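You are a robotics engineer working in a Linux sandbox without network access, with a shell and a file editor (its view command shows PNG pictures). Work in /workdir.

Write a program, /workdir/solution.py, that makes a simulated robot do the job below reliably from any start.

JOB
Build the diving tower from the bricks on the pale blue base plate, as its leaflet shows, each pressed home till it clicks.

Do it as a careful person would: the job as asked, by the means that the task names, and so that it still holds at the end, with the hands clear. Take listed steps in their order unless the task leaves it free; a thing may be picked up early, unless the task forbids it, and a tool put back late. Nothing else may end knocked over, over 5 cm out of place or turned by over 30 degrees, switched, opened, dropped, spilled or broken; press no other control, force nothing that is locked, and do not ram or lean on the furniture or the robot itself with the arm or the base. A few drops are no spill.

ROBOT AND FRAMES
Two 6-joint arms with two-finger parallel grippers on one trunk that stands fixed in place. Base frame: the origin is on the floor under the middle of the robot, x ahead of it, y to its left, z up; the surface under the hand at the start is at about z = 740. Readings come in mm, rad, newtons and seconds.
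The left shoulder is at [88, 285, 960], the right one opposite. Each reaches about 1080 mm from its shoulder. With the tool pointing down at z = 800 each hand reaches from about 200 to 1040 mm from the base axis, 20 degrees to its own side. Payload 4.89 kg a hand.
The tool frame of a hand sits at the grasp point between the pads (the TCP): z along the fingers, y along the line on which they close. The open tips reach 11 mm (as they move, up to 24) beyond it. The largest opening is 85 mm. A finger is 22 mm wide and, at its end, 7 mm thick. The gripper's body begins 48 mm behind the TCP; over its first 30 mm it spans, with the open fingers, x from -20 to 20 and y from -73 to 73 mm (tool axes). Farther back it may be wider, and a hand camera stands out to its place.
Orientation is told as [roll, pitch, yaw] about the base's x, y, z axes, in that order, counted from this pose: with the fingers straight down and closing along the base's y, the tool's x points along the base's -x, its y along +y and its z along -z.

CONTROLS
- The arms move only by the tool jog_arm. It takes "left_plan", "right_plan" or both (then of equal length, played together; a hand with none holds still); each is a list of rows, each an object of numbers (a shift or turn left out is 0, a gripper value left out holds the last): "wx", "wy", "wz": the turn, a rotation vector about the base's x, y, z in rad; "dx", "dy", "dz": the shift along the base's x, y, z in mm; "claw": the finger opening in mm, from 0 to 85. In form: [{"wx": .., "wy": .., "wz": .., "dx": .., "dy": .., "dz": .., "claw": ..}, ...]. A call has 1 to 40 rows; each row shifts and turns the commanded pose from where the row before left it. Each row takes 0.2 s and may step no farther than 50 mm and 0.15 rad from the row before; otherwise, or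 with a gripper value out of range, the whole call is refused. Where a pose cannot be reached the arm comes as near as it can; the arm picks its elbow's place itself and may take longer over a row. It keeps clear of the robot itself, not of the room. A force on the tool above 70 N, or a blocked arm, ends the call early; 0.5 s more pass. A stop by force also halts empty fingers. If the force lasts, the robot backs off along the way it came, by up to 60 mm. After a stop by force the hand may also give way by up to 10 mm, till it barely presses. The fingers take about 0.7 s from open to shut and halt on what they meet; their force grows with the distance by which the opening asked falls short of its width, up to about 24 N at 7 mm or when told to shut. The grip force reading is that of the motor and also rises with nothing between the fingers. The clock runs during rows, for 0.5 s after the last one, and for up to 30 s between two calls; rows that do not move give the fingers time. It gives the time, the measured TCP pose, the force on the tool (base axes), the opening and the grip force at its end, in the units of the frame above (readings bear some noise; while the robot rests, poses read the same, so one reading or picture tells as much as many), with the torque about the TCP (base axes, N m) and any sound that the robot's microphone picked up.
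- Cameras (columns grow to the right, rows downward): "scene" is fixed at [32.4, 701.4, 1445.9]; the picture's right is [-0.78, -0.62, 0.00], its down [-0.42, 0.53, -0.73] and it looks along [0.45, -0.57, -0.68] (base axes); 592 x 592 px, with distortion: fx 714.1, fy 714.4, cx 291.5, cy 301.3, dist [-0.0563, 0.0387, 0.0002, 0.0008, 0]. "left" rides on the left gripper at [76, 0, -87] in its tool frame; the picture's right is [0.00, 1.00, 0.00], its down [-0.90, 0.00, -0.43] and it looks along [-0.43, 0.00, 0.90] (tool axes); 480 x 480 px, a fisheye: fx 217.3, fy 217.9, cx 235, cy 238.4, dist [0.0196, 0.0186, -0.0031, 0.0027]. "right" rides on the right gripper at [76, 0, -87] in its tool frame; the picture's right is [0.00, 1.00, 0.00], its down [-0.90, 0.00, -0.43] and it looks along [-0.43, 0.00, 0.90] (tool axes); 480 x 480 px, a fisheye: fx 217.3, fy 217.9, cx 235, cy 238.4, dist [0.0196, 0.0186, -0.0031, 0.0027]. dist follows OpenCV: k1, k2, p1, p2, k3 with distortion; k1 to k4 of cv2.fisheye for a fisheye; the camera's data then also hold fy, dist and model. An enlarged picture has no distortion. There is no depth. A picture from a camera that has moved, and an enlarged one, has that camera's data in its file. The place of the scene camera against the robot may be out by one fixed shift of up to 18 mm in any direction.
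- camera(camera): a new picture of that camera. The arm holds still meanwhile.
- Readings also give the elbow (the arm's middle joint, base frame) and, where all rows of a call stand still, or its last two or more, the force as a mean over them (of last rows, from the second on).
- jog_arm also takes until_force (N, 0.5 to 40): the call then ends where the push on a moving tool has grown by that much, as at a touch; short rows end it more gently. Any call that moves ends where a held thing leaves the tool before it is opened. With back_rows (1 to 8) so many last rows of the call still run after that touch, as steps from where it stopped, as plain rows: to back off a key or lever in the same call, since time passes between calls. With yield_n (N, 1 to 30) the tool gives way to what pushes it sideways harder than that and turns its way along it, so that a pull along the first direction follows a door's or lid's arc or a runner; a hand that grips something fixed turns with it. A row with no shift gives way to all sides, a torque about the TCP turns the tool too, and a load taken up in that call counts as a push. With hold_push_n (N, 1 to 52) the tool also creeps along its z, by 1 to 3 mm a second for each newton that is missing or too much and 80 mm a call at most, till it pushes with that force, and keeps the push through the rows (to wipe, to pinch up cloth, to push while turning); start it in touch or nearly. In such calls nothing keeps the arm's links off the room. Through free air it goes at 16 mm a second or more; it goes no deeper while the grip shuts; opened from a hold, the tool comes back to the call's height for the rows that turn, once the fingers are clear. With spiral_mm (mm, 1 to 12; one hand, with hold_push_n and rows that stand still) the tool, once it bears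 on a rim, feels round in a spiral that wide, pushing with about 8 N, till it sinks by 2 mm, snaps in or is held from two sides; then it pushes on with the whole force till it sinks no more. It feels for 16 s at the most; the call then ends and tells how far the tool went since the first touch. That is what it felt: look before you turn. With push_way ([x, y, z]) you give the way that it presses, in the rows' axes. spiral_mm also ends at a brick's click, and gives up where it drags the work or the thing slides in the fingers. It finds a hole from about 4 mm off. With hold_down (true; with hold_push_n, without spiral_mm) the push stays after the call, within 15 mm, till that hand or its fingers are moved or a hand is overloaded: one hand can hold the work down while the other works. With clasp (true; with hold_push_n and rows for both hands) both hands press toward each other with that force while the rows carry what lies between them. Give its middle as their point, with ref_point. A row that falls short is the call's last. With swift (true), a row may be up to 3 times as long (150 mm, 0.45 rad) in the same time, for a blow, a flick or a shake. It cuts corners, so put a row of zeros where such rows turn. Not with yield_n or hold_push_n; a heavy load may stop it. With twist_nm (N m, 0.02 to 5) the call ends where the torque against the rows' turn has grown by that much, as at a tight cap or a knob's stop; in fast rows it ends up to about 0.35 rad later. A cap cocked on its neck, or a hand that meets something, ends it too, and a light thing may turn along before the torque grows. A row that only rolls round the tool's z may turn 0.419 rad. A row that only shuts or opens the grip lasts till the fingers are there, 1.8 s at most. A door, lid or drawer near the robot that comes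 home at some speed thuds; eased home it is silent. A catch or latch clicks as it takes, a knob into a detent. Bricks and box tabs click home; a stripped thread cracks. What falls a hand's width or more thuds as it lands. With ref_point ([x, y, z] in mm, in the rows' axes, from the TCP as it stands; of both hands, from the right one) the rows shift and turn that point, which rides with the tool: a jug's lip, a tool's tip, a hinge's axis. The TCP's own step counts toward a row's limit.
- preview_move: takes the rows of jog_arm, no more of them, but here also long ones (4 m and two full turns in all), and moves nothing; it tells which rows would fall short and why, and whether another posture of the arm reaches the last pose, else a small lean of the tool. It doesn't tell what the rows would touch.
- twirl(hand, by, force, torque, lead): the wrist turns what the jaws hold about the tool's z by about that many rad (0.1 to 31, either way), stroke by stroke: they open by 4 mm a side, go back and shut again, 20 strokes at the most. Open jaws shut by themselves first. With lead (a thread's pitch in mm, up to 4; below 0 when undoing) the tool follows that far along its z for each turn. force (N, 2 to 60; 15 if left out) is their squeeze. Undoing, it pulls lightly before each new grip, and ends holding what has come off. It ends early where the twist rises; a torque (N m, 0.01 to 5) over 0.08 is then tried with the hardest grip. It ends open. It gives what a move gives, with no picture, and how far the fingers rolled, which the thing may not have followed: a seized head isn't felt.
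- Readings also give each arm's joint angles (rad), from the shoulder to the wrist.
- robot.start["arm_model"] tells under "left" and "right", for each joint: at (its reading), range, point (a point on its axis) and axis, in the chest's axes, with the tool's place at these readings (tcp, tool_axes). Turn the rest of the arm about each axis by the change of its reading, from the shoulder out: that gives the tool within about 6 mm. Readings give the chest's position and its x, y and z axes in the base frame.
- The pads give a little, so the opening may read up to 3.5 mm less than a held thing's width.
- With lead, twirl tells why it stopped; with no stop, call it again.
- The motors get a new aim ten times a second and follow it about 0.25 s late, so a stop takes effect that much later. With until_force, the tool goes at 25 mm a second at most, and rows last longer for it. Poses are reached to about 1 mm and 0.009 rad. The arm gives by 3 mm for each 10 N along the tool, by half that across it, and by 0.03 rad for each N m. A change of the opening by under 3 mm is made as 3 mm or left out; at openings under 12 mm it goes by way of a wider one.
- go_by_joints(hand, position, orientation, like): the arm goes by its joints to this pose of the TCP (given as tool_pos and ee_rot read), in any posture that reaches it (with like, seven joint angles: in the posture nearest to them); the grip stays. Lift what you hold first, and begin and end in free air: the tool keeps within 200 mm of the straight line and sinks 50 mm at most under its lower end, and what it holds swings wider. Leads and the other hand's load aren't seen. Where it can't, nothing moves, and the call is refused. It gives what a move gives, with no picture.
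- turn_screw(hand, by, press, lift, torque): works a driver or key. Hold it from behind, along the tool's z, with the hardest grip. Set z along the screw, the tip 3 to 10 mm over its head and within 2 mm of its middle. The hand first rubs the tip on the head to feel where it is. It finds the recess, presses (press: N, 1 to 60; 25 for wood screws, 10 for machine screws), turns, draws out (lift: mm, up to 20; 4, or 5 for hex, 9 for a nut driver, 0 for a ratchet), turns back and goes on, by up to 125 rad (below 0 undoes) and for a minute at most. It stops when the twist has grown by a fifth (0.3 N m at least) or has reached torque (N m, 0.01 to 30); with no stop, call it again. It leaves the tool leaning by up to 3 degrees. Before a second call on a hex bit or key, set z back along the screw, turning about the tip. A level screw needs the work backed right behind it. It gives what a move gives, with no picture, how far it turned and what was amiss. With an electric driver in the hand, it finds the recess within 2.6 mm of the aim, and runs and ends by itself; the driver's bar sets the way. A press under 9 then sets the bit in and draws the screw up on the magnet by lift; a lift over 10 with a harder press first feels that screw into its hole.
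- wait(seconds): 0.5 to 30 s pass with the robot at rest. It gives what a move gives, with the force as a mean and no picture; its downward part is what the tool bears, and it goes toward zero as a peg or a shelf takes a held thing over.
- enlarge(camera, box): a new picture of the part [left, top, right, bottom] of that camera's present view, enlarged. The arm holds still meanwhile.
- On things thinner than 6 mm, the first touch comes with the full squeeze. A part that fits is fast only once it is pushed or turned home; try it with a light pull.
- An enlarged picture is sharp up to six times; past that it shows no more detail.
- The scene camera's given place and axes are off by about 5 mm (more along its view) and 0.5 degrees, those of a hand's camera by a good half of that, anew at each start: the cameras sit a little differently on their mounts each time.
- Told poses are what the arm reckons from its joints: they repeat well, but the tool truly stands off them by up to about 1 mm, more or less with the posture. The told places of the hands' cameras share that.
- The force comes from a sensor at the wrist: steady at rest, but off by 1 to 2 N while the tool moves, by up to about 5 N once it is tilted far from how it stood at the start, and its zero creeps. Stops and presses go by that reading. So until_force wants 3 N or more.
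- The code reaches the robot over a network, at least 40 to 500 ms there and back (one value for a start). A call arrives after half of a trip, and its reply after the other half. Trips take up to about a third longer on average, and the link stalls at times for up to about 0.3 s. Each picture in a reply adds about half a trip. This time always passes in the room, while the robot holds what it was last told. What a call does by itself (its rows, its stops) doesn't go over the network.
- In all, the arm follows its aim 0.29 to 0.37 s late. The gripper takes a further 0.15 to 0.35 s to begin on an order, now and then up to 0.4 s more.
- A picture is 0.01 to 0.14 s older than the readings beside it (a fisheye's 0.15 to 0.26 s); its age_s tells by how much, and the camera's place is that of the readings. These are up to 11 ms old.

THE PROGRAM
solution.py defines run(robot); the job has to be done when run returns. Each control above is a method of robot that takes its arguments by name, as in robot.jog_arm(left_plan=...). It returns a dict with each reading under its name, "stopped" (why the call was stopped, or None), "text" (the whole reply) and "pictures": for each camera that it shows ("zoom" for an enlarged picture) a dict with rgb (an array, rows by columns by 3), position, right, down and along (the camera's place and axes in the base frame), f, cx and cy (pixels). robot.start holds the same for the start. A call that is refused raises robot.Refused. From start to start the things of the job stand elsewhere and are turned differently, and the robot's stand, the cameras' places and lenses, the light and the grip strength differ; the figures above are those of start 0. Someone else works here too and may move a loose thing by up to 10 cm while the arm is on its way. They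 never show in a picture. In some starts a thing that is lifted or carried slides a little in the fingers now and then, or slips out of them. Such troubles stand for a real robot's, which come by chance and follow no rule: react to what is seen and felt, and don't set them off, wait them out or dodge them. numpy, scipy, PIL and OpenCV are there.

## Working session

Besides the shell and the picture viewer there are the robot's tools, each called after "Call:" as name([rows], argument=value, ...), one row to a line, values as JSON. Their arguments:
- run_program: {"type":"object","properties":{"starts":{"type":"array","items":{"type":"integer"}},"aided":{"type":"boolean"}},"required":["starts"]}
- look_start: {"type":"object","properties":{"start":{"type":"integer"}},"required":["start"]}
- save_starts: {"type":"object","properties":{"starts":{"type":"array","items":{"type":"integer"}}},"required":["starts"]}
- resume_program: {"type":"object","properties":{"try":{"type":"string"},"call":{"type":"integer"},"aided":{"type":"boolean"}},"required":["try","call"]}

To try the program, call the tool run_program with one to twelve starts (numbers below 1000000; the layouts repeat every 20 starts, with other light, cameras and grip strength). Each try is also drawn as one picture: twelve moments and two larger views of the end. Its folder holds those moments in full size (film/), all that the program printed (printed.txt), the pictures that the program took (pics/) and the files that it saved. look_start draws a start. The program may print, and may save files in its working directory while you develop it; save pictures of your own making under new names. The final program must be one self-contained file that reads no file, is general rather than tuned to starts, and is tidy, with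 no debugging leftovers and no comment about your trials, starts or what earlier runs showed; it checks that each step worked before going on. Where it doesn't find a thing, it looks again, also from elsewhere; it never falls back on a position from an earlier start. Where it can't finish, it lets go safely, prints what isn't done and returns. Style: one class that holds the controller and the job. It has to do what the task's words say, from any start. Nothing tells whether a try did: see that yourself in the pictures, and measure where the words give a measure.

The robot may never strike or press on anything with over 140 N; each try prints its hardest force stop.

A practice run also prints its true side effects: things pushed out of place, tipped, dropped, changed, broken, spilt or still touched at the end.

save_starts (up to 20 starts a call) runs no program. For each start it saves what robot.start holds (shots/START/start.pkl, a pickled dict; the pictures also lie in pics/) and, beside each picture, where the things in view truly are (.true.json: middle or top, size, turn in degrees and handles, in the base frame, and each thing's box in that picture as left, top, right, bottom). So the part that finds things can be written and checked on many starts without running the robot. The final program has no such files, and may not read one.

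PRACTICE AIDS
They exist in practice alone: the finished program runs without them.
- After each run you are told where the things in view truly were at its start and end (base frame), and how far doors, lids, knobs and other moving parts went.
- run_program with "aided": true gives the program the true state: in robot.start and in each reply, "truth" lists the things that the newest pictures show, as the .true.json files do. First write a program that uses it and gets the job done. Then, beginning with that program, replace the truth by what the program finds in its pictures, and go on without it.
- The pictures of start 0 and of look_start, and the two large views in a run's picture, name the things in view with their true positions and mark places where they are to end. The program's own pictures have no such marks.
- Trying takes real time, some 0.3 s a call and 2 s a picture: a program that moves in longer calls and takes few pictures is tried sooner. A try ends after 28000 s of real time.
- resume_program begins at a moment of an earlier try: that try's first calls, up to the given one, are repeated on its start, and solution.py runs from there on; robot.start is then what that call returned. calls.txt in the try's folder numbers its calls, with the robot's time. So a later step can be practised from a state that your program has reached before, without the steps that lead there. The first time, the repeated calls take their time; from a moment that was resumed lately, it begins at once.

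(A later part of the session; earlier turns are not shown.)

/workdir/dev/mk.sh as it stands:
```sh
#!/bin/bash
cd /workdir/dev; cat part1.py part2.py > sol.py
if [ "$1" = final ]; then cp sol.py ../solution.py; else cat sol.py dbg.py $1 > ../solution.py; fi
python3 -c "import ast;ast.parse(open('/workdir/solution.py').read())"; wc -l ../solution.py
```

```bash
cd /workdir/dev; sed -n 1,390p part2.py
```

```text
# ---------------------------------------------------------------- controller and job

class TowerBuilder:
    """Works with one arm at a time. What goes wrong on the way raises RuntimeError and is tried anew."""

    def __init__(self, robot):
        start = robot.start
        self.robot, self.readings = robot, dict(start)
        self.base = {hand: np.add(start["arm_model"][hand]["point"][0], start["chest position"])[:2] for hand in SIDES}
        self.mount = {hand: inverse(self.pose(hand)) @ camera_pose(start["pictures"][hand]) for hand in SIDES}
        self.mount_score = dict.fromkeys(SIDES, 0.0)
        self.hand, self.parked = "left", set()
        self.plate = None           # The base plate's pose.
        self.built = frozenset()    # The steps that are done.
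        self.loose = []             # The pieces that lie about.
        self.held = None            # The piece in the hand; its pose is in the hand's frame.
        self.offered = None         # A piece that stands on its seat and is yet to be checked.
        self.rejected = None        # The last piece that wouldn't go home where it stood.
        self.lost = None            # A piece that has to be searched for.
        self.clicked, self.to_inspect = False, False
        self.setbacks, self.barred, self.vain_surveys = [], [], 0

    @property
    def step(self):
        """The first of the leaflet's steps that isn't done, or None."""
        return next((index for index in range(len(STEPS)) if index not in self.built), None)

    def is_due(self, piece):
        return self.step is not None and (piece.colour, piece.shape) == STEPS[self.step][:2]

    def call(self, control, **arguments):
        """Works a control, keeps its readings and listens for pieces that click home or pop off."""
        reply = getattr(self.robot, control)(**arguments)
        self.readings.update(reply)
        for sound in re.findall("click|pop", str(reply.get("heard"))):
            self.clicked = sound == "click"
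            self.to_inspect |= sound == "pop"
        return reply

    # ---- moving

    def pose(self, hand=None):
        hand = hand or self.hand
        return frame(self.readings[f"{hand}_tool_pos"], Rotation.from_euler("xyz", self.readings[f"{hand}_ee_rot"]).as_rotvec())

    def width(self):
        return float(np.clip(self.readings[f"{self.hand}_width"], 0, 85))

    def load(self):
        return self.readings[f"{self.hand}_wrist_force"][2]

    def jog(self, rows, **options):
        """Plays rows and tells why they stopped early, if they did."""
        stopped = None
        while rows and not stopped:
            stopped = self.call("jog_arm", **{f"{self.hand}_plan": rows[:40]}, **options)["stopped"]
            rows = rows[40:]
        if self.held and "left the tool" in str(stopped):
            self.call("wait", seconds=1)
        if self.held and self.width() < 8:
            self.lose(self.give_up_held(), "slipped out of the fingers")
        return stopped

    def give_up_held(self):
        """The held piece as a loose one, at the place where the hand has it."""
        held, self.held = self.held, None
        return Record(colour=held.colour, shape=held.shape, pose=self.pose() @ held.pose, score=SURE)

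    def set_opening(self, width):
        self.jog([{"claw": float(np.clip(width, 0, 85))}])

    def rows_through(self, goals, pace):
        rows, last = [], self.pose()
        for goal in goals:
            change = np.r_[goal[:3, 3] - last[:3, 3], turn_between(last, goal)]
            count = int(max(norm(change[:3]) / pace, norm(change[3:]) / 0.003 / pace)) + 1
            rows += [dict(zip(("dx", "dy", "dz", "wx", "wy", "wz"), (change / count).tolist())) for _ in range(count)]
            last = goal
        return rows

    def move(self, *goals, claw=None, pace=48):
        """Goes straight from pose to pose through free air, and comes to rest."""
        rows = self.rows_through(goals, pace) + [{"dz": 0.0}]
        if claw is not None and abs(claw - self.width()) > 2:
            rows[0]["claw"] = float(min(claw, 85))
        stopped = self.jog(rows)
        if stopped:
            raise RuntimeError(f"the {self.hand} arm was stopped: {stopped}")

    def feel(self, *goals, pace=5):
        """Goes slowly from pose to pose till the hand meets something; tells how far it stayed short."""
        touched = self.jog(self.rows_through(goals, pace) + [{"dz": 0.0}], until_force=4.5)
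        short = norm(self.pose()[:3, 3] - goals[-1][:3, 3])
        return short if touched or short > 3 else 0.0

    def wrist(self, hand, pose):
        """The wrist's distance from the arm's base, the arm's bearing, and the hand's turn against it."""
        way = apply(pose, (0, 0, WRIST))[:2] - self.base[hand]
        bearing = np.arctan2(way[1], way[0]) + SIDES[hand] * np.arcsin(min(WRIST_OFFSET / norm(way), 1))
        return norm(way), bearing, wrap(heading(pose) - bearing)

    def strain(self, hand, pose):
        """What speaks against a pose for an arm. A leaning hand must leave the wrist's joints well over the table."""
        radius, bearing, twist = self.wrist(hand, pose)
        outward = pose[:2, 2] @ (np.cos(bearing), np.sin(bearing))
        lowest = apply(pose, (0, 0, WRIST))[2] + WRIST_LINK * min(0, outward / np.hypot(outward, pose[2, 2]))
        if not NEAR - 1 < radius < FAR or abs(twist) > TWIST or lowest < TABLE + 120 or self.is_barred(hand, pose):
            return np.inf
        return max(0, radius - 760, 380 - radius) / 15 + 3 * max(0, abs(twist) - 1.8) + max(0, TABLE + 160 - lowest) / 3

    def is_barred(self, hand, pose):
        return any(hand == arm and norm(other[:3, 3] - pose[:3, 3]) < 10 and norm(turn_between(other, pose)) < 0.12
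                   for arm, other in self.barred)

    def reaches(self, hand, pose):
        """Whether an arm gets to a pose without meeting the robot itself. It is asked only while the other is parked."""
        if other_than(hand) in self.parked:
            at_work, self.hand = self.hand, hand
            rows = self.rows_through(self.route(pose, TABLE + 160)[1::2] + [lifted(pose, 50), pose], 1000)
            self.hand = at_work
            if "last pose" in self.call("preview_move", **{f"{hand}_plan": rows})["text"]:
                self.barred.append((hand, pose))
        return not self.is_barred(hand, pose)

    def in_range(self, pose, farthest=FAR):
        """The pose, shifted into the range of the arm at work."""
        way = apply(pose, (0, 0, WRIST))[:2] - self.base[self.hand]
        return frame(np.r_[way * (np.clip(norm(way), NEAR, farthest) / norm(way) - 1), 0]) @ pose

    def route(self, goal, level):
        """Poses that lead from over the hand to over the goal, no lower than a level, within the wrist's turn."""
        ends = np.array([np.r_[pose[:2, 3], max(pose[2, 3], level), turn_between(spin(heading(pose)), pose),
                               self.wrist(self.hand, pose)[2]] for pose in (self.pose(), goal)])
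        change = ends[1] - ends[0]
        count = int(max(norm(change[:3]) / 36, (norm(change[3:]) + norm(change[:2]) / 500) / 0.13)) + 2
        poses = [self.in_range(frame(v[:3], v[3:6])) for v in np.linspace(*ends, count)]
        return [pose @ spin(self.wrist(self.hand, pose)[1] + twist) for pose, twist in zip(poses, np.linspace(*ends[:, 6], count))]

    def obstacles(self, pose, without=None):
        """What stands about. The leaflet is taken to begin just behind the board, or behind the place worked at."""
        things = [(piece_model(piece.shape), piece.pose) for piece in self.loose if piece is not without]
        if self.plate is not None:
            things += [(piece_model(STEPS[i][1]), self.plate @ seat(i)) for i in self.built]
            things.append((leaflet_model(), frame((max(self.plate[0, 3] + 170, pose[0, 3] + 28), self.plate[1, 3], TABLE))))
        return things

    def gap(self, pose, width, obstacles):
        """The narrowest gap round the hand and what it holds."""
        gap = clearance(gripper_model(round(width)), pose, obstacles)
        return min(gap, clearance(piece_model(self.held.shape), pose @ self.held.pose, obstacles)) if self.held else gap

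    def travel(self, goal, claw=None):
        """Goes up, across as low as is safe, and down to the goal. Fingers that hold something stay shut."""
        claw = None if self.held else claw
        width = max(self.width(), claw or 0)
        obstacles = self.obstacles(max(self.pose(), goal, key=lambda pose: pose[0, 3])) + [(table_model(), frame((500, 0, TABLE)))]
        route = self.route(goal, TABLE + 75)
        needs = np.array([next((h for h in range(0, 240, 12) if self.gap(lifted(pose, h), width, obstacles) > 14), 240) for pose in route])
        steps_away = abs(np.arange(len(route))[:, None] - np.arange(len(route)))
        route = [lifted(pose, h) for pose, h in zip(route, (needs - 20 * (steps_away - 2).clip(0)).max(1))]
        self.parked.discard(self.hand)
        if route[0][2, 3] > self.pose()[2, 3] + 2:
            self.move(route[0], pace=35)
        self.move(*route[1:], claw=claw)
        for _ in range(2):
            if norm(self.pose()[:3, 3] - goal[:3, 3]) > 3 and self.feel(goal, pace=20) > 6:
                self.move(lifted(self.pose(), 15), pace=15)
        if norm(self.pose()[:3, 3] - goal[:3, 3]) > 6:
            self.setbacks.append(goal)
            raise RuntimeError(f"the {self.hand} arm fell short of a pose")

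    def park(self, hand):
        if hand not in self.parked:
            self.hand = hand
            self.travel(frame((self.base[hand][0] + 420, self.base[hand][1], TABLE + 560)), 85)
            self.parked.add(hand)

    def use(self, hand):
        """Sets an arm to work, with the other one out of its way."""
        self.park(other_than(hand))
        self.hand = hand

    # ---- seeing

    def look(self, centre, radius):
        """An enlarged view of a place from the hand's camera."""
        hand, lens = self.pose(), self.robot.start["pictures"][self.hand]
        camera = hand @ self.mount[self.hand]
        ring = [(radius * np.cos(t), radius * np.sin(t), 0) for t in np.arange(8) * np.pi / 4]
        pixels = project(lens, camera, np.add(centre, ring))
        size = np.array(lens["rgb"].shape[1::-1])
        half = np.clip(np.ptp(pixels, axis=0).max() / 2, 25, 150)
        middle = np.clip((pixels.min(0) + pixels.max(0)) / 2, half, size - half)
        box = [int(v) for v in (*(middle - half), *(middle + half))]
        picture = self.call("enlarge", camera=self.hand, box=box)["pictures"]["zoom"]
        return make_view(picture, camera, moved_planes(hand, gripper_model(round(self.width())).sight))

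    def calibrate(self):
        """Finds where the camera truly sits on the hand, from its view of the open fingers."""
        if self.mount_score[self.hand] > 0.8 or self.width() < 83:
            return
        hand = self.pose()
        view = self.look(apply(hand, (0, 0, 5)), 62)
        view.blockers = []
        found = best_fit(view, pad_model(), [hand @ frame(shift) for shift in product((-6, 0, 6), repeat=3)],
                         reaches=(3, 2, 1.5, 1, 0.7, 0.5, 0.4, 0.3), slack=(8, 8, 8, 1e-3, 1e-3, 1e-3))
        if found.score > max(self.mount_score[self.hand], 0.5):
            self.mount[self.hand] = inverse(found.pose) @ hand @ self.mount[self.hand]
            self.mount_score[self.hand] = found.score

    def note(self, piece):
        """Enters a piece into the list of loose ones, unless something else has been seen better at its place."""
        centre = centre_of(piece)
        rivals = [other for other in self.loose if norm(centre_of(other) - centre) < 20]
        built_in = distance(apply(inverse(self.plate), [centre]), tower_model(self.built).solids)[0] < 1.5
        if not built_in and all(piece.score > other.score - 0.05 for other in rivals):
            for other in rivals:
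                self.strike_off(other)
            self.loose.append(piece)

    def strike_off(self, piece):
        self.loose = [other for other in self.loose if other is not piece]

    def lose(self, piece, trouble):
        """Marks a piece as one that has to be searched for."""
        self.strike_off(piece)
        self.lost, self.offered = piece, None
        raise RuntimeError(f"the {piece.colour} {piece.shape} {trouble}")

    def accounted_for(self, points):
        """Which points lie at the studs of loose pieces that are known for sure."""
        studs = [apply(piece.pose, piece_model(piece.shape).studs)[:, :2] for piece in self.loose if piece.score >= SURE]
        return cKDTree(np.vstack(studs + [(0, 0)])).query(points[:, :2])[0] < 9

    def scan(self, centre, radius):
        """Looks over an area and takes a closer look at all studs in it that aren't accounted for."""
        built_on = apply(self.plate, tower_model(self.built).studs)
        for group in stud_groups(self.look(centre, radius), TABLE + 22, built_on):
            spot = group.points.mean(0)
            if self.accounted_for(group.points).mean() > 0.7 or abs(spot - centre).max() > radius + 40:
                continue
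            view = self.look(spot, 45 + norm(group.points - spot).max() / 2)
            near = [other for other in stud_groups(view, TABLE + 22, built_on) if norm(other.points - spot).min() < 20]
            piece = recognise(view, near[0] if near else group)
            if piece and piece.score < SURE:
                piece = max(piece, self.identify(view, piece), key=lambda found: found.score)
            if piece:
                self.note(piece)

    def spots(self, centre, radius):
        """Free places on which a piece may lie: on the table and on top of what is built."""
        steps = np.arange(-radius, radius, 2.5)
        ground = np.array(list(product(centre[0] + steps, centre[1] + steps, (self.plate[2, 3] - 3,))))
        studs = apply(self.plate, tower_model(self.built).studs)
        spots = [ground[distance(apply(inverse(self.plate), ground + (0, 0, 6)), piece_model("base plate").body) > 0]]
        for level in np.unique(tower_model(self.built).studs[:, 2]):
            tops = studs[tower_model(self.built).studs[:, 2] == level]
            near = cKDTree(tops[:, :2]).query(ground[:, :2])[0] < 12
            spots.append(ground[near] + (0, 0, level + 3))
        spots = np.vstack(spots)
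        return spots[~self.accounted_for(spots)]

    def identify(self, view, piece):
        """What truly lies where a piece seems to, whichever way up. Missing shapes get the benefit of the doubt."""
        kinds = sorted({step[:2] for step in STEPS if step[0] == piece.colour})
        fits = [hunt(view, *kind, self.spots(centre_of(piece), 25)) for kind in kinds]
        return max(fits, key=lambda found: found.score + 0.1 * ((found.colour, found.shape) in self.missing()))

    def scan_closely(self, centre, radius):
        """Searches an area for the outlines of the missing pieces, whichever way up they lie."""
        view = self.look(centre, radius)
        for colour, shape in self.missing():
            piece = hunt(view, colour, shape, self.spots(centre, radius))
            if piece.score > 0.35:
                piece = self.identify(self.look(centre_of(piece), piece_model(shape).size[0] / 2 + 30), piece)
            if piece.score >= SURE:
                self.note(piece)

    def examine(self, piece):
        """Measures a loose piece from above, with a good view of its studs or its underside."""
        model, centre, options = piece_model(piece.shape), centre_of(piece), []
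        for turn in np.arange(12) * np.pi / 6:
            pose = self.in_range(frame(centre, (0, 0, turn)) @ frame((-20, 0, 75)), FAR - 10)
            camera = pose @ self.mount[self.hand]
            ray = (centre - camera[:3, 3]) / norm(centre - camera[:3, 3])
            covered = hidden(apply(piece.pose, model.skin), camera[:3, 3], moved_planes(pose, gripper_model(85).sight)).mean()
            poor_view = 100 * covered - 40 * abs(ray @ piece.pose[:3, 2]) - 40 * ray @ camera[:3, 2]
            options.append(Record(pose=pose, cost=self.strain(self.hand, pose) + self.misgivings(pose) + poor_view))
        best = cheapest(options, lambda option: crowding(self.gap(option.pose, 85, self.obstacles(option.pose))),
                        lambda option: self.reaches(self.hand, option.pose))
        if best:
            self.travel(best.pose, 85)
            self.strike_off(piece)
            found = hunt(self.look(centre, model.size[0] / 2 + 25), piece.colour, piece.shape, self.spots(centre, 20))
            if found.score < SURE:
                self.setbacks.append(best.pose)
                self.lose(piece, "isn't where it was last seen")
            piece.pose = found.pose
            self.loose.append(piece)

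    def overlook(self, x, y, turn=0.0, height=290, hand=None):
        """Brings a camera high over a place: that of the nearer arm, unless one is named or holds a piece."""
        if not self.held:
            self.use(hand or ("left" if y >= 0 else "right"))
        self.travel(self.in_range(frame((x, y, TABLE + height), (0, 0, turn)), 800), 85)
        self.calibrate()

    def search_plate(self):
        """Finds the base plate, first near where it was or in front of the robot."""
        x, y = (520, 40) if self.plate is None else self.plate[:2, 3]
        for dx, dy in ((0, 0), (180, 0), (0, 200), (0, -200), (180, 200), (180, -200), (-160, 100), (-160, -100)):
            self.overlook(x + dx + 20, y + dy)
            for ahead in (0, 110, -110):
                found = find_plate(self.look((x + dx + ahead, y + dy, TABLE + 15), 170), self.built)
                if found.score > 0.25:
                    found = find_plate(self.look(found.pose[:3, 3], 105), self.built)
                if found.score > 0.5:
                    self.plate = found.pose
                    return
        raise RuntimeError("the base plate isn't to be seen")

    def missing(self):
        """The colours and shapes that are still needed and not known to lie anywhere."""
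        needed = Counter(step[:2] for index, step in enumerate(STEPS) if index not in self.built)
        return needed - Counter((piece.colour, piece.shape) for piece in self.loose)

    def survey(self):
        """Looks over the table round the base plate, from one place after another, till all pieces are found."""
        x, y = self.plate[:2, 3]
        for dx, turn, lanes in ((20, 0, (130, 400, -130, -400)), (70, 0.4, (-520, -260, 0, 260, 520)), (-40, -0.4, (400, 130, -130, -400))):
            for dy in lanes:
                if not self.missing():
                    return
                self.overlook(x + dx, y + dy, turn, 260)
                for scan, ahead in product((self.scan, self.scan_closely) if turn else (self.scan,), (-110, 125)):
                    if self.missing():
                        scan((x + ahead, y + dy, TABLE + 15), 165)
        self.vain_surveys += bool(self.missing())

    def measure(self, piece, pose):
        """The piece's pose, if it is seen about where it is thought to be."""
        model = piece_model(piece.shape)
        view = self.look(apply(pose, model.centre), model.size[0] / 2 + 18)
        found = best_fit(view, model, rocked(pose, model, 0.15), enough=0.68)
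        if found.score < 0.65:
            guesses = [nudged(view, model, lifted(guess, height)) for guess in rocked(pose, model, 0.3) for height in (0, -6, 6)]
            found = best_fit(view, model, [found.pose] + guesses, enough=0.68)
        if found.score < (0.5 if piece is self.held else SURE) or norm(turn_between(pose, found.pose)) > 0.8:
            return None
        if apart(model, found.pose, pose) > 2 and colour_of(view, model, found.pose) == "blue":
            return None
        return climb_grid(view, model, found).pose if found.score < 0.68 else found.pose

    def track(self, piece):
        """Looks whether a loose piece still lies where it did, and tells how far it has moved."""
        before, pose = piece.pose, self.measure(piece, piece.pose)
        if pose is None:
            self.lose(piece, "isn't where it was last seen")
        piece.pose = pose
        return apart(piece_model(piece.shape), before, pose)

    def search_near(self, place):
        """Searches round a place, from two sides if need be."""
        for turn in (0.0, -0.9 * SIDES[self.hand]):
            if self.missing():
                self.overlook(*place[:2], turn, 240, self.hand)
            for scan, (dx, dy) in product((self.scan, self.scan_closely), ((0, 0), (-70, -80), (-70, 80), (70, -80), (70, 80))):
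                if self.missing():
                    scan((place[0] + dx, place[1] + dy, TABLE + 15), 125)

    def track_held(self):
        """Measures how the piece sits between the fingers. One that isn't seen to sit well is laid down again."""
        hand = self.pose()
        pose = self.measure(self.held, hand @ self.held.pose)
        if pose is not None:
            self.held.pose = inverse(hand) @ pose
        if pose is None or abs(self.width() - self.held.grip.width) > 3.5:
            self.held.doubts += 1
            raise RuntimeError(f"the {self.held.colour} {self.held.shape} isn't seen to sit well in the hand")

    def track_tower(self, cover, thorough=False):
        """Measures the base plate and what is built on it; cover is a piece's shape and pose that hide some of it."""
        model, blockers = tower_model(self.built), moved_planes(cover[1], piece_model(cover[0]).solids)
        view = self.look(apply(self.plate, seat(self.step)[:3, 3] * (0.6, 0.6, 0.5)), 85)
        options = dict(slack=(10, 10, 4, 0.015, 0.015, 0.2), blockers=blockers)
        found = fit(view, model, nudged(view, model, self.plate, blockers), **options)
        if found.score < 0.55:
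            guesses = [nudged(view, model, lifted(self.plate, height) @ spin(turn), blockers)
```

```bash
cd /workdir/dev; sed -n 390,772p part2.py
```

```text
            guesses = [nudged(view, model, lifted(self.plate, height) @ spin(turn), blockers)
                       for height, turn in product((0, -4, 4), (0, -0.04, 0.04, -0.08, 0.08))]
            found = best_fit(view, model, [found.pose] + guesses, enough=0.6, **options)
        if thorough or apart(piece_model("base plate"), found.pose, self.plate) > 3:
            found = climb_grid(view, model, found, **options)
        if found.score < 0.45:
            self.search_plate()
            raise RuntimeError("the base plate wasn't where it was last seen")
        self.plate = found.pose

    # ---- planning

    def misgivings(self, pose):
        """What speaks against a pose of the hand because much the same has failed before."""
        return sum(20 for tried in self.setbacks
                   if norm(tried[:3, 3] - pose[:3, 3]) < 10 and abs(tried[:3, 1] @ pose[:3, 1]) > 0.9)

    def best_setting(self, hand, grip, width, index, obstacles, check=None):
        """The best way round to put a piece on its seat, held with the hand at a pose in the piece's frame."""
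        options = []
        for turn in symmetries(STEPS[index][1]):
            pose = self.plate @ seat(index) @ turn @ grip
            off_centre = norm(apply(turn @ grip, (0, 0, -tip_reach(width)))[:2] - bearing_point(index)[:2])
            options.append(Record(turn=turn, pose=pose, cost=self.strain(hand, pose) + 0.5 * off_centre))
        gripper = gripper_model(round(width + 4))
        return cheapest(options, lambda option: crowding(min(clearance(gripper, lifted(option.pose, height), obstacles) for height in (0, 20))), check)

    def choose_end(self):
        """The base plate is the same from both ends; the tower goes to the one that suits the arms."""
        def cost(plate):
            self.plate, total = plate, 0.0
            for index, step in enumerate(STEPS):
                obstacles = self.obstacles(plate) + [(piece_model(STEPS[i][1]), plate @ seat(i)) for i in range(index)]
                for hand in SIDES:
                    options = [Record(grip=grip, cost=grip.cost) for grip in grips(step[1]) if grip.cost < 10]
                    best = cheapest(options, lambda option: getattr(
                        self.best_setting(hand, option.grip.pose, option.grip.width, index, obstacles), "cost", np.inf))
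                    total += min(best.cost, 60) if best else 60
            return total

        self.plate = min((self.plate, self.plate @ spin(np.pi)), key=cost)

    def best_take(self, pieces, onward=True):
        """The best of all ways to pick up one of some pieces. One that leads on to the seat is much preferred."""
        def to_seat(option, obstacles):
            setting = onward and option.grip.rest is None and self.best_setting(
                option.hand, option.grip.pose, option.grip.width, self.step, obstacles)
            return min(setting.cost, 80) if setting else 80 + 0.5 * norm(option.grip.pose[:2, 3])

        def surcharge(option):
            obstacles, costs = self.obstacles(option.pose, option.piece), {}
            for margin in (14, 9, 5):
                gripper = gripper_model(round(option.grip.width + margin))
                leeway = (0.12 * gripper.skin[:, 2]).clip(0, 10)
                sunk = TABLE - (apply(option.pose, gripper.skin)[:, 2] - leeway).min()
                cost = crowding(clearance(gripper, option.pose, obstacles)) + 14 - margin + 3 * max(0, sunk)
                costs[option.grip.width + margin] = cost if sunk < 7 else np.inf
            option.opening = min(costs, key=costs.get)
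            if np.isinf(costs[option.opening]):
                return np.inf
            gripper = gripper_model(round(option.opening))
            narrows = 0.5 * crowding(min(clearance(gripper, pose, obstacles) for pose in way_round(option.pose)))
            at_seat = to_seat(option, self.obstacles(self.plate, option.piece)) - to_seat(option, ())
            return costs[option.opening] + narrows + at_seat

        options = []
        for piece in pieces:
            for grip, hand in product(holds(piece), SIDES):
                option = Record(piece=piece, hand=hand, grip=grip, pose=piece.pose @ grip.pose)
                option.cost = grip.cost + self.strain(hand, option.pose) + 3 * (hand != self.hand) + self.misgivings(option.pose)
                if np.isfinite(option.cost):
                    option.cost += to_seat(option, ()) + 0.6 * abs(wrap(heading(option.pose) - heading(self.pose(hand))))
                    options.append(option)
        return cheapest(options, surcharge, lambda option: self.reaches(option.hand, option.pose))

    def neighbours(self, piece, within):
        """The loose pieces that lie within some distance of a piece, the nearest first."""
        gaps = [(clearance(piece_model(piece.shape), piece.pose, [(piece_model(other.shape), other.pose)]), other)
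                for other in self.loose if other is not piece]
        return [other for gap, other in sorted(gaps, key=lambda pair: pair[0]) if gap < within]

    def plan(self):
        """What to pick up next: a stray piece on the base plate, the step's piece, or a neighbour that is in its way."""
        due = list(filter(self.is_due, self.loose))
        if not due:
            raise RuntimeError("no {} {} is to be seen".format(*STEPS[self.step][:2]))
        strays = [piece for piece in self.loose if (abs(apply(inverse(self.plate), centre_of(piece))[:2]) < (90, 58)).all()]
        for pieces in [[piece] for piece in strays] + [due] + [[piece] for piece in self.neighbours(due[0], 45)]:
            plan = self.best_take(pieces, self.is_due(pieces[0]))
            if plan:
                return plan
        raise RuntimeError(f"the {due[0].colour} {due[0].shape} can't be gripped")

    # ---- handling

    def fetch(self):
        """Goes to the next piece and, if it still lies as the plan has it, picks it up."""
        if not any(map(self.is_due, self.loose)):
            self.survey()
        plan = self.plan()
        piece = plan.piece
        if plan.hand != self.hand:
            self.use(plan.hand)
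            return
        self.setbacks.append(plan.pose)
        if plan.grip.rest is None:
            self.travel(backed(plan.pose, 65), plan.opening)
            self.track(piece)
        else:
            self.examine(piece)
        self.setbacks.pop()
        if self.is_due(piece) and piece is not self.rejected and self.off_seat(piece, self.step)[0] < 3:
            self.strike_off(piece)
            self.offered, self.clicked = piece, False
            return
        for other in self.neighbours(piece, 35):
            pose = self.measure(other, other.pose)
            other.pose = other.pose if pose is None else pose
        plan = self.plan()
        if plan.piece is piece and plan.hand == self.hand:
            self.setbacks.append(plan.pose)
            self.travel(backed(plan.pose, 32), plan.opening)
            if plan.grip.rest is not None or self.track(piece) < 4:
                self.take(piece, plan.grip, plan.opening)
            self.setbacks.pop()

    def take(self, piece, grip, opening):
        """Lowers the fingers beside a piece and lifts it. Where there is no room beside a flat one, they take its studs."""
        goal, model = piece.pose @ grip.pose, piece_model(piece.shape)
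        short = self.feel(backed(goal, 26), backed(goal, 5))
        short = short + 5 if short > 3 else self.feel(goal, pace=2.5)
        if short > 7:
            self.move(backed(self.pose(), 40), pace=20)
            raise RuntimeError(f"the fingers met something beside the {piece.colour} {piece.shape}")
        if short > 1.5 and model.size[2] == PLATE and grip.rest is None:
            self.move(lifted(self.pose(), 2.5))
        self.set_opening(0)
        by_studs = 3.5 < grip.width - self.width() < 9
        if abs(self.width() - grip.width) > 3.5 and not by_studs:
            self.set_opening(opening)
            self.move(backed(self.pose(), 40), pace=20)
            raise RuntimeError(f"the fingers didn't close on the {piece.colour} {piece.shape}")
        self.strike_off(piece)
        self.held = Record(colour=piece.colour, shape=piece.shape, pose=inverse(self.pose()) @ piece.pose, grip=grip,
                           doubts=2 * by_studs)
        self.clicked = False
        self.move(lifted(self.pose(), 35), pace=15)
        if grip.rest is None and not by_studs:
            self.track_held()

    def release(self):
        """Lets go, draws the hand back and gives the piece as it was left."""
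        piece = self.give_up_held()
        self.set_opening(self.width() + 5)
        self.move(backed(self.pose(), 12), lifted(backed(self.pose(), 12), 28), pace=14)
        return piece

    def leads_on(self, pose):
        """Whether the held piece, laid down from a pose of the hand, settles upright or can be turned further."""
        piece = Record(shape=self.held.shape, pose=pose @ self.held.pose)
        if tilt_of(piece.pose) < np.arctan2(*piece_model(piece.shape).size[1:]):
            return True
        take = self.best_take([piece], onward=False)
        return take is not None and (take.grip.rest is None or take.grip.turn > 0)

    def free_spot(self, rest, check):
        """The hand's pose that lays the held piece in a pose of rest near the base plate, within reach of both arms."""
        options = []
        for dx, dy, turn in product(range(-90, 91, 45), range(-280, 281, 40), np.arange(12) * np.pi / 6):
            place = frame(self.plate[:3, 3] + (dx, dy, 0), (0, 0, turn))
            pose = place @ rest @ inverse(self.held.pose)
            both = sum(min(self.strain(hand, frame(place[:3, 3] + (0, 0, 30))), 40) for hand in SIDES)
            options.append(Record(pose=pose, cost=self.strain(self.hand, pose) + both + max(0, abs(dy) - 130) / 10))
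        obstacles = self.obstacles(self.plate) + [(piece_model("base plate"), self.plate)]
        return cheapest(options, lambda option: 0.5 * crowding(self.gap(option.pose, self.width() + 14, obstacles) / 3 - 3),
                        lambda option: self.reaches(self.hand, option.pose) and check(option.pose))

    def put_aside(self):
        """Lays the held piece down as its grip has it, or else with the hand upright."""
        rest = np.eye(4) if self.held.grip.rest is None else self.held.grip.rest
        spot = (self.free_spot(rest, self.leads_on)
                or self.free_spot(laid(piece_model(self.held.shape), self.held.pose), lambda pose: True))
        if spot is None:
            raise RuntimeError("there is no free spot to lay a piece on")
        self.travel(lifted(spot.pose, 35))
        self.feel(lifted(spot.pose, 4))
        self.feel(lifted(spot.pose, -9), pace=2)
        sure = self.held.grip.rest is None and not self.held.doubts
        piece = self.release()
        if sure and tilt_of(piece.pose) < 0.2:
            self.note(piece)
        else:
            self.lost = piece

    def press(self, forces):
        """From a touch, pushes straight down, harder and harder till it clicks or the grip slides, and takes the load off."""
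        touch = self.pose()[2, 3]
        for force in forces:
            if self.clicked or touch - self.pose()[2, 3] > 6:
                break
            x, y, z = self.readings[f"{self.hand}_wrist_force"]
            row = {"dx": x / STIFFNESS / 6, "dy": y / STIFFNESS / 6, "dz": -float(np.clip((force - z) / STIFFNESS + 1, 1, 9)) / 3}
            if self.jog([row] * 3 + [{"dz": 0.0}]):
                break
        for _ in range(4):
            x, y, z = self.readings[f"{self.hand}_wrist_force"]
            if z > 5:
                self.jog([{"dx": x / STIFFNESS / 6, "dy": y / STIFFNESS / 6, "dz": (z - 2) / STIFFNESS / 2.4}] * 2)

    def line_up(self, over_seat):
        """Brings the held piece to just over its seat, as exactly as the arm's smallest steps allow."""
        corners = piece_model(self.held.shape).corners * (1, 1, 0)
        for number in range(7):
            self.track_held()
            self.track_tower((self.held.shape, self.pose() @ self.held.pose))
            hand, goal = self.pose(), over_seat(8)
            errors = (apply(goal @ self.held.pose, corners) - apply(hand @ self.held.pose, corners))[:, :2]
            turn = turn_between(hand, goal)
            if norm(errors).max() < 0.5 + 0.06 * number and norm(turn) < 0.02:
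                return
            turn[abs(turn) < 0.007] = 0
            middle = apply(hand @ self.held.pose, (0, 0, 0))
            shift = np.r_[errors.mean(0) * (0.7 if norm(errors.mean(0)) < 1.5 else 1), goal[2, 3] - hand[2, 3]]
            self.move(frame(middle + shift, turn) @ frame(-middle) @ hand, pace=10)

    def place(self):
        """Brings the held piece over its seat, presses it on as far as the grip allows, and lets go."""
        index, obstacles = self.step, self.obstacles(self.plate)
        due = self.is_due(self.held) and self.held.grip.rest is None and self.held.doubts < 2
        setting = due and self.best_setting(self.hand, inverse(self.held.pose), self.width(), index, obstacles,
                                            lambda option: self.reaches(self.hand, option.pose))
        if not setting:
            self.put_aside()
            return

        def over_seat(height):
            return lifted(self.plate @ seat(index) @ setting.turn @ inverse(self.held.pose), height)

        height = next((h for h in range(25, 130, 10) if self.gap(over_seat(h), self.width(), obstacles) > 12), 130)
        self.travel(over_seat(height))
        self.track_held()
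        self.track_tower((self.held.shape, self.pose() @ self.held.pose), thorough=True)
        if norm(over_seat(height)[:3, 3] - self.pose()[:3, 3]) > 10:
            return
        if self.feel(over_seat(height), over_seat(8), pace=10) > 3:
            self.held.doubts += 1
            self.move(lifted(self.pose(), 20), pace=15)
            raise RuntimeError("the hand met something on its way to the seat")
        self.line_up(over_seat)
        tips = apply(over_seat(0), gripper_model(round(self.width())).tips)
        on_studs = tips[:, 2].min() < self.plate[2, 3] + PLATE + STUD + 0.5
        off_centre = norm(apply(inverse(self.plate @ seat(index)), tips.mean(0))[:2] - bearing_point(index)[:2]) > 12
        self.feel(lifted(self.pose(), -9), pace=2)
        self.press((12,) if on_studs or off_centre else (22, 34))
        self.offered = self.release()

    def press_from_above(self):
        """Presses the step's piece home with the shut fingertips."""
        index, options = self.step, []
        model = piece_model(STEPS[index][1])
        top = np.r_[model.studs[0, 0] if STEPS[index][1] == "slope" else bearing_point(index)[0], 0, model.studs[0, 2] + tip_reach(0)]
        for hand, quarter in product(SIDES, range(4)):
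            pose = self.plate @ seat(index) @ frame(top) @ spin(quarter * np.pi / 2)
            turn = abs(wrap(heading(pose) - heading(self.pose(hand))))
            options.append(Record(hand=hand, pose=pose, cost=self.strain(hand, pose) + 20 * (hand != self.hand) + turn))
        obstacles = self.obstacles(self.plate)
        best = cheapest(options, lambda option: crowding(clearance(gripper_model(0), option.pose, obstacles)),
                        lambda option: self.reaches(option.hand, option.pose))
        if best is None:
            raise RuntimeError("the seat is out of reach from above")
        self.use(best.hand)
        self.travel(lifted(best.pose, 25), 0)
        self.feel(lifted(best.pose, 7))
        self.feel(lifted(best.pose, -2), pace=2.5)
        self.press((22, 34, 46, 56, 58))
        self.move(lifted(self.pose(), 15), pace=15)
        self.travel(lifted(best.pose, 45), 40)

    def off_seat(self, piece, index):
        """How far a piece lies aside of a step's seat, and how far it stands proud."""
        model, homes = piece_model(piece.shape), [self.plate @ seat(index) @ turn for turn in symmetries(piece.shape)]
        home = min(homes, key=lambda pose: apart(model, pose, piece.pose))
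        return apart(model, home, piece.pose, axes=2), (centre_of(piece) - apply(home, model.centre))[2]

    def misfit(self, piece):
        """Measures a piece that was set on against the tower."""
        pose = self.measure(piece, piece.pose)
        if pose is None:
            self.travel(self.in_range(lifted(self.pose(), 50)), 60)
            pose = self.measure(piece, piece.pose)
        if pose is None:
            self.lose(piece, "isn't on its seat")
        piece.pose = pose
        self.track_tower((piece.shape, pose))
        return self.off_seat(piece, self.step)

    def check_seat(self):
        """Sees whether the piece that was set on sits home; if not, presses it again or takes it for a loose one."""
        piece = self.offered
        aside, proud = self.misfit(piece)
        for _ in range(2):
            if aside < 2.5 and not (self.clicked and proud < 2):
                self.press_from_above()
                aside, proud = self.misfit(piece)
                if proud > 2.5:
                    break
        self.offered = None
        if aside < 2.5 and proud < 2:
            print(f"The {piece.colour} {piece.shape}", "is home." if self.clicked else "sits flush, but no click was heard.")
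            self.built |= {self.step}
            self.to_inspect |= self.step is None
        else:
            self.loose.append(piece)
            self.rejected = piece

    def still_seated(self, index):
        """Whether a step's piece is seen on its seat, from one side or another."""
        piece = Record(shape=STEPS[index][1], pose=self.plate @ seat(index))
        for turn in (0, -0.9, 0.9):
            self.overlook(*piece.pose[:2, 3], turn, 150, self.hand)
            pose = self.measure(piece, piece.pose)
            if pose is not None and apart(piece_model(piece.shape), pose, piece.pose) < 8:
                return True
        return False

    def inspect(self):
        """Looks whether the top piece of each stack is still in place. One that isn't is due again."""
        for index in sorted(self.built, reverse=True):
            covered = any(STEPS[other][2:4] == STEPS[index][2:4] for other in self.built if other > index)
            if not covered and not self.still_seated(index):
                print("The {} {} has come off.".format(*STEPS[index][:2]))
                self.built -= {index}
        self.to_inspect = False

    def recover(self):
        """Finds a piece that has got away."""
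        piece, self.lost = self.lost, None
        self.search_near(centre_of(piece))
        self.survey()

    # ---- the job

    def advance(self):
        if self.plate is None:
            self.search_plate()
            self.survey()
            self.choose_end()
        elif self.lost:
            self.recover()
        elif self.offered:
            self.check_seat()
        elif self.held:
            self.place()
        elif self.to_inspect:
            self.inspect()
        else:
            self.fetch()

    def build(self):
        rounds = Counter()
        while (self.step is not None or self.to_inspect) and rounds[self.step] < 60 and self.vain_surveys < 4:
            rounds[self.step] += 1
            try:
                self.advance()
            except (RuntimeError, self.robot.Refused) as trouble:
                print(f"Trying anew: {trouble}.")
        self.withdraw()
        left = ", ".join("{} {}".format(*step[:2]) for index, step in enumerate(STEPS) if index not in self.built)
        print(f"Not done; still to be set on: {left}." if left else "The diving tower is built.")

    def withdraw(self):
        """Lays down what is still held and takes both hands away."""
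        for hand in (self.hand, *SIDES):
            try:
                if self.held:
                    self.put_aside()
                self.park(hand)
            except (RuntimeError, self.robot.Refused) as trouble:
                print(f"On the way back: {trouble}.")


def run(robot):
    TowerBuilder(robot).build()
```

```bash
cd /workdir/dev; ./mk.sh x_drop.py; python3 -m pyflakes sol.py 2>&1 | head; cat summ.py; ls /workdir/runs | tail -5
```

```text
1593 ../solution.py
python3.13: No module named pyflakes
import json,glob,pickle,numpy as np,cv2
for s in range(20):
    T={}
    for c in ['scene','left','right']:
        for t in json.load(open(f'shots/{s}/pics/000_{c}.true.json'))['things']:
            T[(t['name'],tuple(t['centre']))]=t
    st=pickle.load(open(f'shots/{s}/start.pkl','rb'))
    print('== start',s,st['left_tool_pos'],st['right_tool_pos'],st['pictures']['scene']['position'],st['chest position'])
    for k in sorted(T):
        t=T[k]
        print('   ',t['name'][:34].ljust(34),[int(x) for x in t['centre']],int(t['yaw']),t['tilt'] or '', [int(x) for x in t['size']] if 'two' not in t['name'] else '')
016_start38
016_start39
016_start53
016_start54
016_start56
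```

Call:
run_program(starts=[54,56,38,57], aided=true)

```text
start 54: the program crashed; ended at 1056 s after 675 calls; force stops 0; side effects: none; picture: runs/017_start54/film.png
truly, at the start (base frame, mm): light blue base plate middle [401.0, -80.0, 751.0], turned -89.0 degrees; white two-by-four brick middle [230.0, -293.0, 756.0], turned -180.0 degrees; red two-by-four brick middle [328.0, 218.0, 758.0], turned -51.0 degrees; white two-by-four brick middle [512.0, -15.0, 758.0], turned 118.0 degrees; yellow two-by-six building plate middle [446.0, 278.0, 745.0], turned 94.0 degrees; red two-by-two sloped brick middle [565.0, 180.0, 752.0], turned 173.0 degrees; red two-by-four brick middle [266.0, -144.0, 758.0], turned -156.0 degrees; yellow two-by-six building plate middle [282.0, -34.0, 751.0], turned 88.0 degrees; orange two-by-three building plate middle [488.0, -390.0, 750.0], turned -108.0 degrees; green two-by-two brick middle [514.0, 264.0, 752.0], turned 0.0 degrees; green two-by-two sloped brick middle [337.0, -324.0, 758.0], turned 94.0 degrees; diving tower leaflet middle [712.0, -58.0, 873.0], turned -86.0 degrees; brick work board middle [390.0, -80.0, 743.0], turned -90.0 degrees; tower staircase middle [525.0, -600.0, 775.0], turned -90.0 degrees; slide tower middle [525.0, -680.0, 781.0], turned -90.0 degrees; water chute middle [688.0, -667.0, 788.0], turned -90.0 degrees
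truly, at the end (base frame, mm): light blue base plate middle [398.0, -80.0, 751.0], turned -89.0 degrees; white two-by-four brick middle [429.0, -31.0, 764.0], turned -89.0 degrees; red two-by-four brick middle [366.0, -32.0, 764.0], turned -89.0 degrees; white two-by-four brick middle [429.0, -31.0, 802.0], turned 91.0 degrees; yellow two-by-six building plate middle [366.0, -48.0, 777.0], turned 91.0 degrees; red two-by-two sloped brick middle [429.0, -15.0, 828.0], turned 91.0 degrees; red two-by-four brick middle [429.0, -31.0, 783.0], turned 91.0 degrees; yellow two-by-six building plate middle [430.0, -47.0, 815.0], turned -89.0 degrees; orange two-by-three building plate middle [367.0, -136.0, 758.0], turned -89.0 degrees; green two-by-two brick middle [431.0, -143.0, 764.0], turned -89.0 degrees; green two-by-two sloped brick middle [431.0, -143.0, 783.0], turned 91.0 degrees; brick work board middle [390.0, -80.0, 743.0], turned -90.0 degrees; diving tower leaflet middle [712.0, -58.0, 873.0], turned -86.0 degrees
DROP 0 white 2x4 brick tilt 0.4
The white 2x4 brick
Trying anew: the red 2x4 brick isn't where it was last seen.
The red 2x4 brick
The white 2x4 brick
DROP 3 yellow 2x6 plate tilt 0.4
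The yellow 2x6 plate
The red slope
The red 2x4 brick
The yellow 2x6 plate
The orange 2x3 plate
The green 2x2 brick
DROP 9 green slope tilt 0.8
The green slope
Traceback (most recent call last):
  File "solution.py", line 1486, in run
    TowerBuilder(robot).build()
    ~~~~~~~~~~~~~~~~~~~~~~~~~^^
  File "solution.py", line 1518, in g
    t = _time.process_time(); r = f(self, *a, **k)
                                  ~^^^^^^^^^^^^^^^
  File "solution.py", line 1467, in build
    self.advance()
    ~~~~~~~~~~~~^^
  File "solution.py", line 1458, in advance
    self.inspect()
    ~~~~~~~~~~~~^^
  File "solution.py", line 1518, in g
    t = _time.process_time(); r = f(self, *a, **k)
                                  ~^^^^^^^^^^^^^^^
  File "solution.py", line 1433, in inspect
    if not covered and not self.still_seated(index):
                           ~~~~~~~~~~~~~~~~~^^^^^^^
  File "solution.py", line 1424, in still_seated
    pose = self.measure(piece, piece.pose)
  File "solution.py", line 1519, in g
    s = show(self, r, *a, **k)
  File "solution.py", line 1534, in <lambda>
    _wrap('measure', lambda s, r, p, pose: f"{p.colour} {p.shape} {_D.last.top:.2f} " + ('NONE ' + _p(pose) if r is None else f"{_p(r)} moved {apart(piece_model(p.shape), r, pose):.2f}"))
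                                              ^^^^^^^^
AttributeError: 'types.SimpleNamespace' object has no attribute 'colour'

start 56: the program crashed; ended at 854 s after 612 calls; force stops 1, the hardest at 70 N; side effects: none; picture: runs/017_start56/film.png
truly, at the start (base frame, mm): light blue base plate middle [401.0, -30.0, 751.0], turned -89.0 degrees; white two-by-four brick middle [246.0, -94.0, 758.0], turned -20.0 degrees; red two-by-four brick middle [220.0, 4.0, 755.0], turned -102.0 degrees; white two-by-four brick middle [532.0, 82.0, 758.0], turned 31.0 degrees; yellow two-by-six building plate middle [442.0, 284.0, 750.0], turned -98.0 degrees; red two-by-two sloped brick middle [536.0, -43.0, 758.0], turned -27.0 degrees; red two-by-four brick middle [280.0, -238.0, 758.0], turned -11.0 degrees; yellow two-by-six building plate middle [344.0, -304.0, 751.0], turned -21.0 degrees; orange two-by-three building plate middle [456.0, -159.0, 751.0], turned -20.0 degrees; green two-by-two brick middle [289.0, 309.0, 752.0], turned -112.0 degrees; green two-by-two sloped brick middle [300.0, 7.0, 758.0], turned -13.0 degrees; diving tower leaflet middle [726.0, -124.0, 873.0], turned -90.0 degrees; brick work board middle [390.0, -30.0, 743.0], turned -90.0 degrees; tower staircase middle [525.0, -550.0, 775.0], turned -90.0 degrees
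truly, at the end (base frame, mm): light blue base plate middle [397.0, -27.0, 751.0], turned -89.0 degrees; white two-by-four brick middle [366.0, -76.0, 803.0], turned -89.0 degrees; red two-by-four brick middle [430.0, -74.0, 764.0], turned -89.0 degrees; white two-by-four brick middle [366.0, -76.0, 764.0], turned -89.0 degrees; yellow two-by-six building plate middle [366.0, -60.0, 815.0], turned -89.0 degrees; red two-by-two sloped brick middle [367.0, -92.0, 828.0], turned -89.0 degrees; red two-by-four brick middle [366.0, -76.0, 783.0], turned -89.0 degrees; yellow two-by-six building plate middle [430.0, -58.0, 777.0], turned -89.0 degrees; orange two-by-three building plate middle [428.0, 29.0, 758.0], turned 91.0 degrees; green two-by-two brick middle [364.0, 36.0, 764.0], turned 1.0 degrees; green two-by-two sloped brick middle [364.0, 36.0, 783.0], turned -89.0 degrees; brick work board middle [390.0, -30.0, 743.0], turned -90.0 degrees; diving tower leaflet middle [726.0, -124.0, 873.0], turned -90.0 degrees
Trying anew: the white 2x4 brick slipped out of the fingers.
The white 2x4 brick
The red 2x4 brick
The white 2x4 brick
The yellow 2x6 plate
The red slope
DROP 5 red 2x4 brick tilt 1.1
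The red 2x4 brick
DROP 6 yellow 2x6 plate tilt 0.8
The yellow 2x6 plate
DROP 7 orange 2x3 plate tilt 0.9
The orange 2x3 plate
The green 2x2 brick
DROP 9 green slope tilt 0.7
Traceback (most recent call last):
  File "solution.py", line 1486, in run
    TowerBuilder(robot).build()
    ~~~~~~~~~~~~~~~~~~~~~~~~~^^
  File "solution.py", line 1518, in g
    t = _time.process_time(); r = f(self, *a, **k)
                                  ~^^^^^^^^^^^^^^^
  File "solution.py", line 1467, in build
    self.advance()
    ~~~~~~~~~~~~^^
  File "solution.py", line 1458, in advance
    self.inspect()
    ~~~~~~~~~~~~^^
  File "solution.py", line 1518, in g
    t = _time.process_time(); r = f(self, *a, **k)
                                  ~^^^^^^^^^^^^^^^
  File "solution.py", line 1433, in inspect
    if not covered and not self.still_seated(index):
                           ~~~~~~~~~~~~~~~~~^^^^^^^
  File "solution.py", line 1424, in still_seated
    pose = self.measure(piece, piece.pose)
  File "solution.py", line 1519, in g
    s = show(self, r, *a, **k)
  File "solution.py", line 1534, in <lambda>
    _wrap('measure', lambda s, r, p, pose: f"{p.colour} {p.shape} {_D.last.top:.2f} " + ('NONE ' + _p(pose) if r is None else f"{_p(r)} moved {apart(piece_model(p.shape), r, pose):.2f}"))
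                                              ^^^^^^^^
AttributeError: 'types.SimpleNamespace' object has no attribute 'colour'

start 38: the program ran to its end; ended at 1541 s after 824 calls; force stops 0; side effects: none; picture: runs/017_start38/film.png
truly, at the start (base frame, mm): light blue base plate middle [398.0, 138.0, 751.0], turned -80.0 degrees; white two-by-four brick middle [243.0, 151.0, 758.0], turned -72.0 degrees; red two-by-four brick middle [248.0, 276.0, 758.0], turned 76.0 degrees; white two-by-four brick middle [534.0, 244.0, 758.0], turned -86.0 degrees; yellow two-by-six building plate middle [383.0, 318.0, 751.0], turned 40.0 degrees; red two-by-two sloped brick middle [499.0, 33.0, 758.0], turned -153.0 degrees; red two-by-four brick middle [395.0, -36.0, 758.0], turned 151.0 degrees; yellow two-by-six building plate middle [227.0, -22.0, 750.0], turned 52.0 degrees; orange two-by-three building plate middle [529.0, -79.0, 751.0], turned 43.0 degrees; green two-by-two brick middle [282.0, 493.0, 752.0], turned -137.0 degrees; green two-by-two sloped brick middle [274.0, 81.0, 758.0], turned -45.0 degrees; diving tower leaflet middle [723.0, 171.0, 873.0], turned -104.0 degrees; brick work board middle [390.0, 120.0, 743.0], turned -90.0 degrees; tower staircase middle [525.0, -400.0, 775.0], turned -90.0 degrees
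truly, at the end (base frame, mm): light blue base plate middle [395.0, 137.0, 751.0], turned -79.0 degrees; white two-by-four brick middle [417.0, 191.0, 803.0], turned -79.0 degrees; red two-by-four brick middle [354.0, 178.0, 764.0], turned -79.0 degrees; white two-by-four brick middle [417.0, 191.0, 764.0], turned -79.0 degrees; yellow two-by-six building plate middle [358.0, 163.0, 777.0], turned 101.0 degrees; red two-by-two sloped brick middle [414.0, 206.0, 828.0], turned 101.0 degrees; red two-by-four brick middle [417.0, 191.0, 783.0], turned 101.0 degrees; yellow two-by-six building plate middle [420.0, 175.0, 815.0], turned -79.0 degrees; orange two-by-three building plate middle [374.0, 76.0, 758.0], turned 101.0 degrees; green two-by-two brick middle [439.0, 81.0, 764.0], turned 101.0 degrees; green two-by-two sloped brick middle [414.0, 131.0, 768.0], turned -78.0 degrees
DROP 0 white 2x4 brick tilt 0.3
Trying anew: the white 2x4 brick slipped out of the fingers.
The white 2x4 brick
DROP 1 red 2x4 brick tilt 0.7
The red 2x4 brick
The white 2x4 brick
DROP 3 yellow 2x6 plate tilt 0.5
The yellow 2x6 plate
The red slope
DROP 5 red 2x4 brick tilt 0.6
The red 2x4 brick
The yellow 2x6 plate
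The orange 2x3 plate
The green 2x2 brick
Not done; still to be set on: green slope.

start 57: the program ran to its end; ended at 1390 s after 949 calls; force stops 0; side effects: none; picture: runs/017_start57/film.png
truly, at the start (base frame, mm): light blue base plate middle [673.0, 4.0, 751.0], turned -14.0 degrees; white two-by-four brick middle [521.0, -276.0, 756.0], turned 9.0 degrees; red two-by-four brick middle [595.0, 122.0, 758.0], turned -3.0 degrees; white two-by-four brick middle [866.0, 75.0, 755.0], turned 168.0 degrees; yellow two-by-six building plate middle [541.0, 322.0, 745.0], turned -128.0 degrees; red two-by-two sloped brick middle [805.0, -22.0, 758.0], turned 48.0 degrees; red two-by-four brick middle [633.0, -304.0, 758.0], turned 5.0 degrees; yellow two-by-six building plate middle [515.0, 0.0, 745.0], turned -87.0 degrees; orange two-by-three building plate middle [804.0, -236.0, 751.0], turned 170.0 degrees; green two-by-two brick middle [819.0, 330.0, 752.0], turned 42.0 degrees; green two-by-two sloped brick middle [564.0, -114.0, 758.0], turned -83.0 degrees; tower staircase middle [825.0, -550.0, 775.0], turned -90.0 degrees; brick work board middle [690.0, -30.0, 743.0], turned -90.0 degrees; slide tower middle [825.0, -630.0, 781.0], turned -90.0 degrees
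truly, at the end (base frame, mm): light blue base plate middle [669.0, 5.0, 751.0], turned -14.0 degrees; white two-by-four brick middle [630.0, 48.0, 764.0], turned -14.0 degrees; red two-by-four brick middle [614.0, -14.0, 764.0], turned 166.0 degrees; white two-by-four brick middle [630.0, 48.0, 803.0], turned 166.0 degrees; yellow two-by-six building plate middle [645.0, 44.0, 815.0], turned 166.0 degrees; red two-by-two sloped brick middle [614.0, 51.0, 828.0], turned 166.0 degrees; red two-by-four brick middle [630.0, 48.0, 783.0], turned -14.0 degrees; yellow two-by-six building plate middle [602.0, -44.0, 751.0], turned -15.0 degrees; orange two-by-three building plate middle [804.0, -236.0, 751.0], turned 170.0 degrees; green two-by-two brick middle [819.0, 330.0, 752.0], turned 42.0 degrees; green two-by-two sloped brick middle [578.0, -116.0, 758.0], turned 90.0 degrees
DROP 0 white 2x4 brick tilt 0.3
The white 2x4 brick
DROP 1 red 2x4 brick tilt 0.8
The red 2x4 brick
DROP 2 white 2x4 brick tilt 0.8
The white 2x4 brick
DROP 3 yellow 2x6 plate tilt 0.9
The yellow 2x6 plate
The red slope
The red 2x4 brick
DROP 6 yellow 2x6 plate tilt 0.6
Not done; still to be set on: yellow 2x6 plate, orange 2x3 plate, green 2x2 brick, green s
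```

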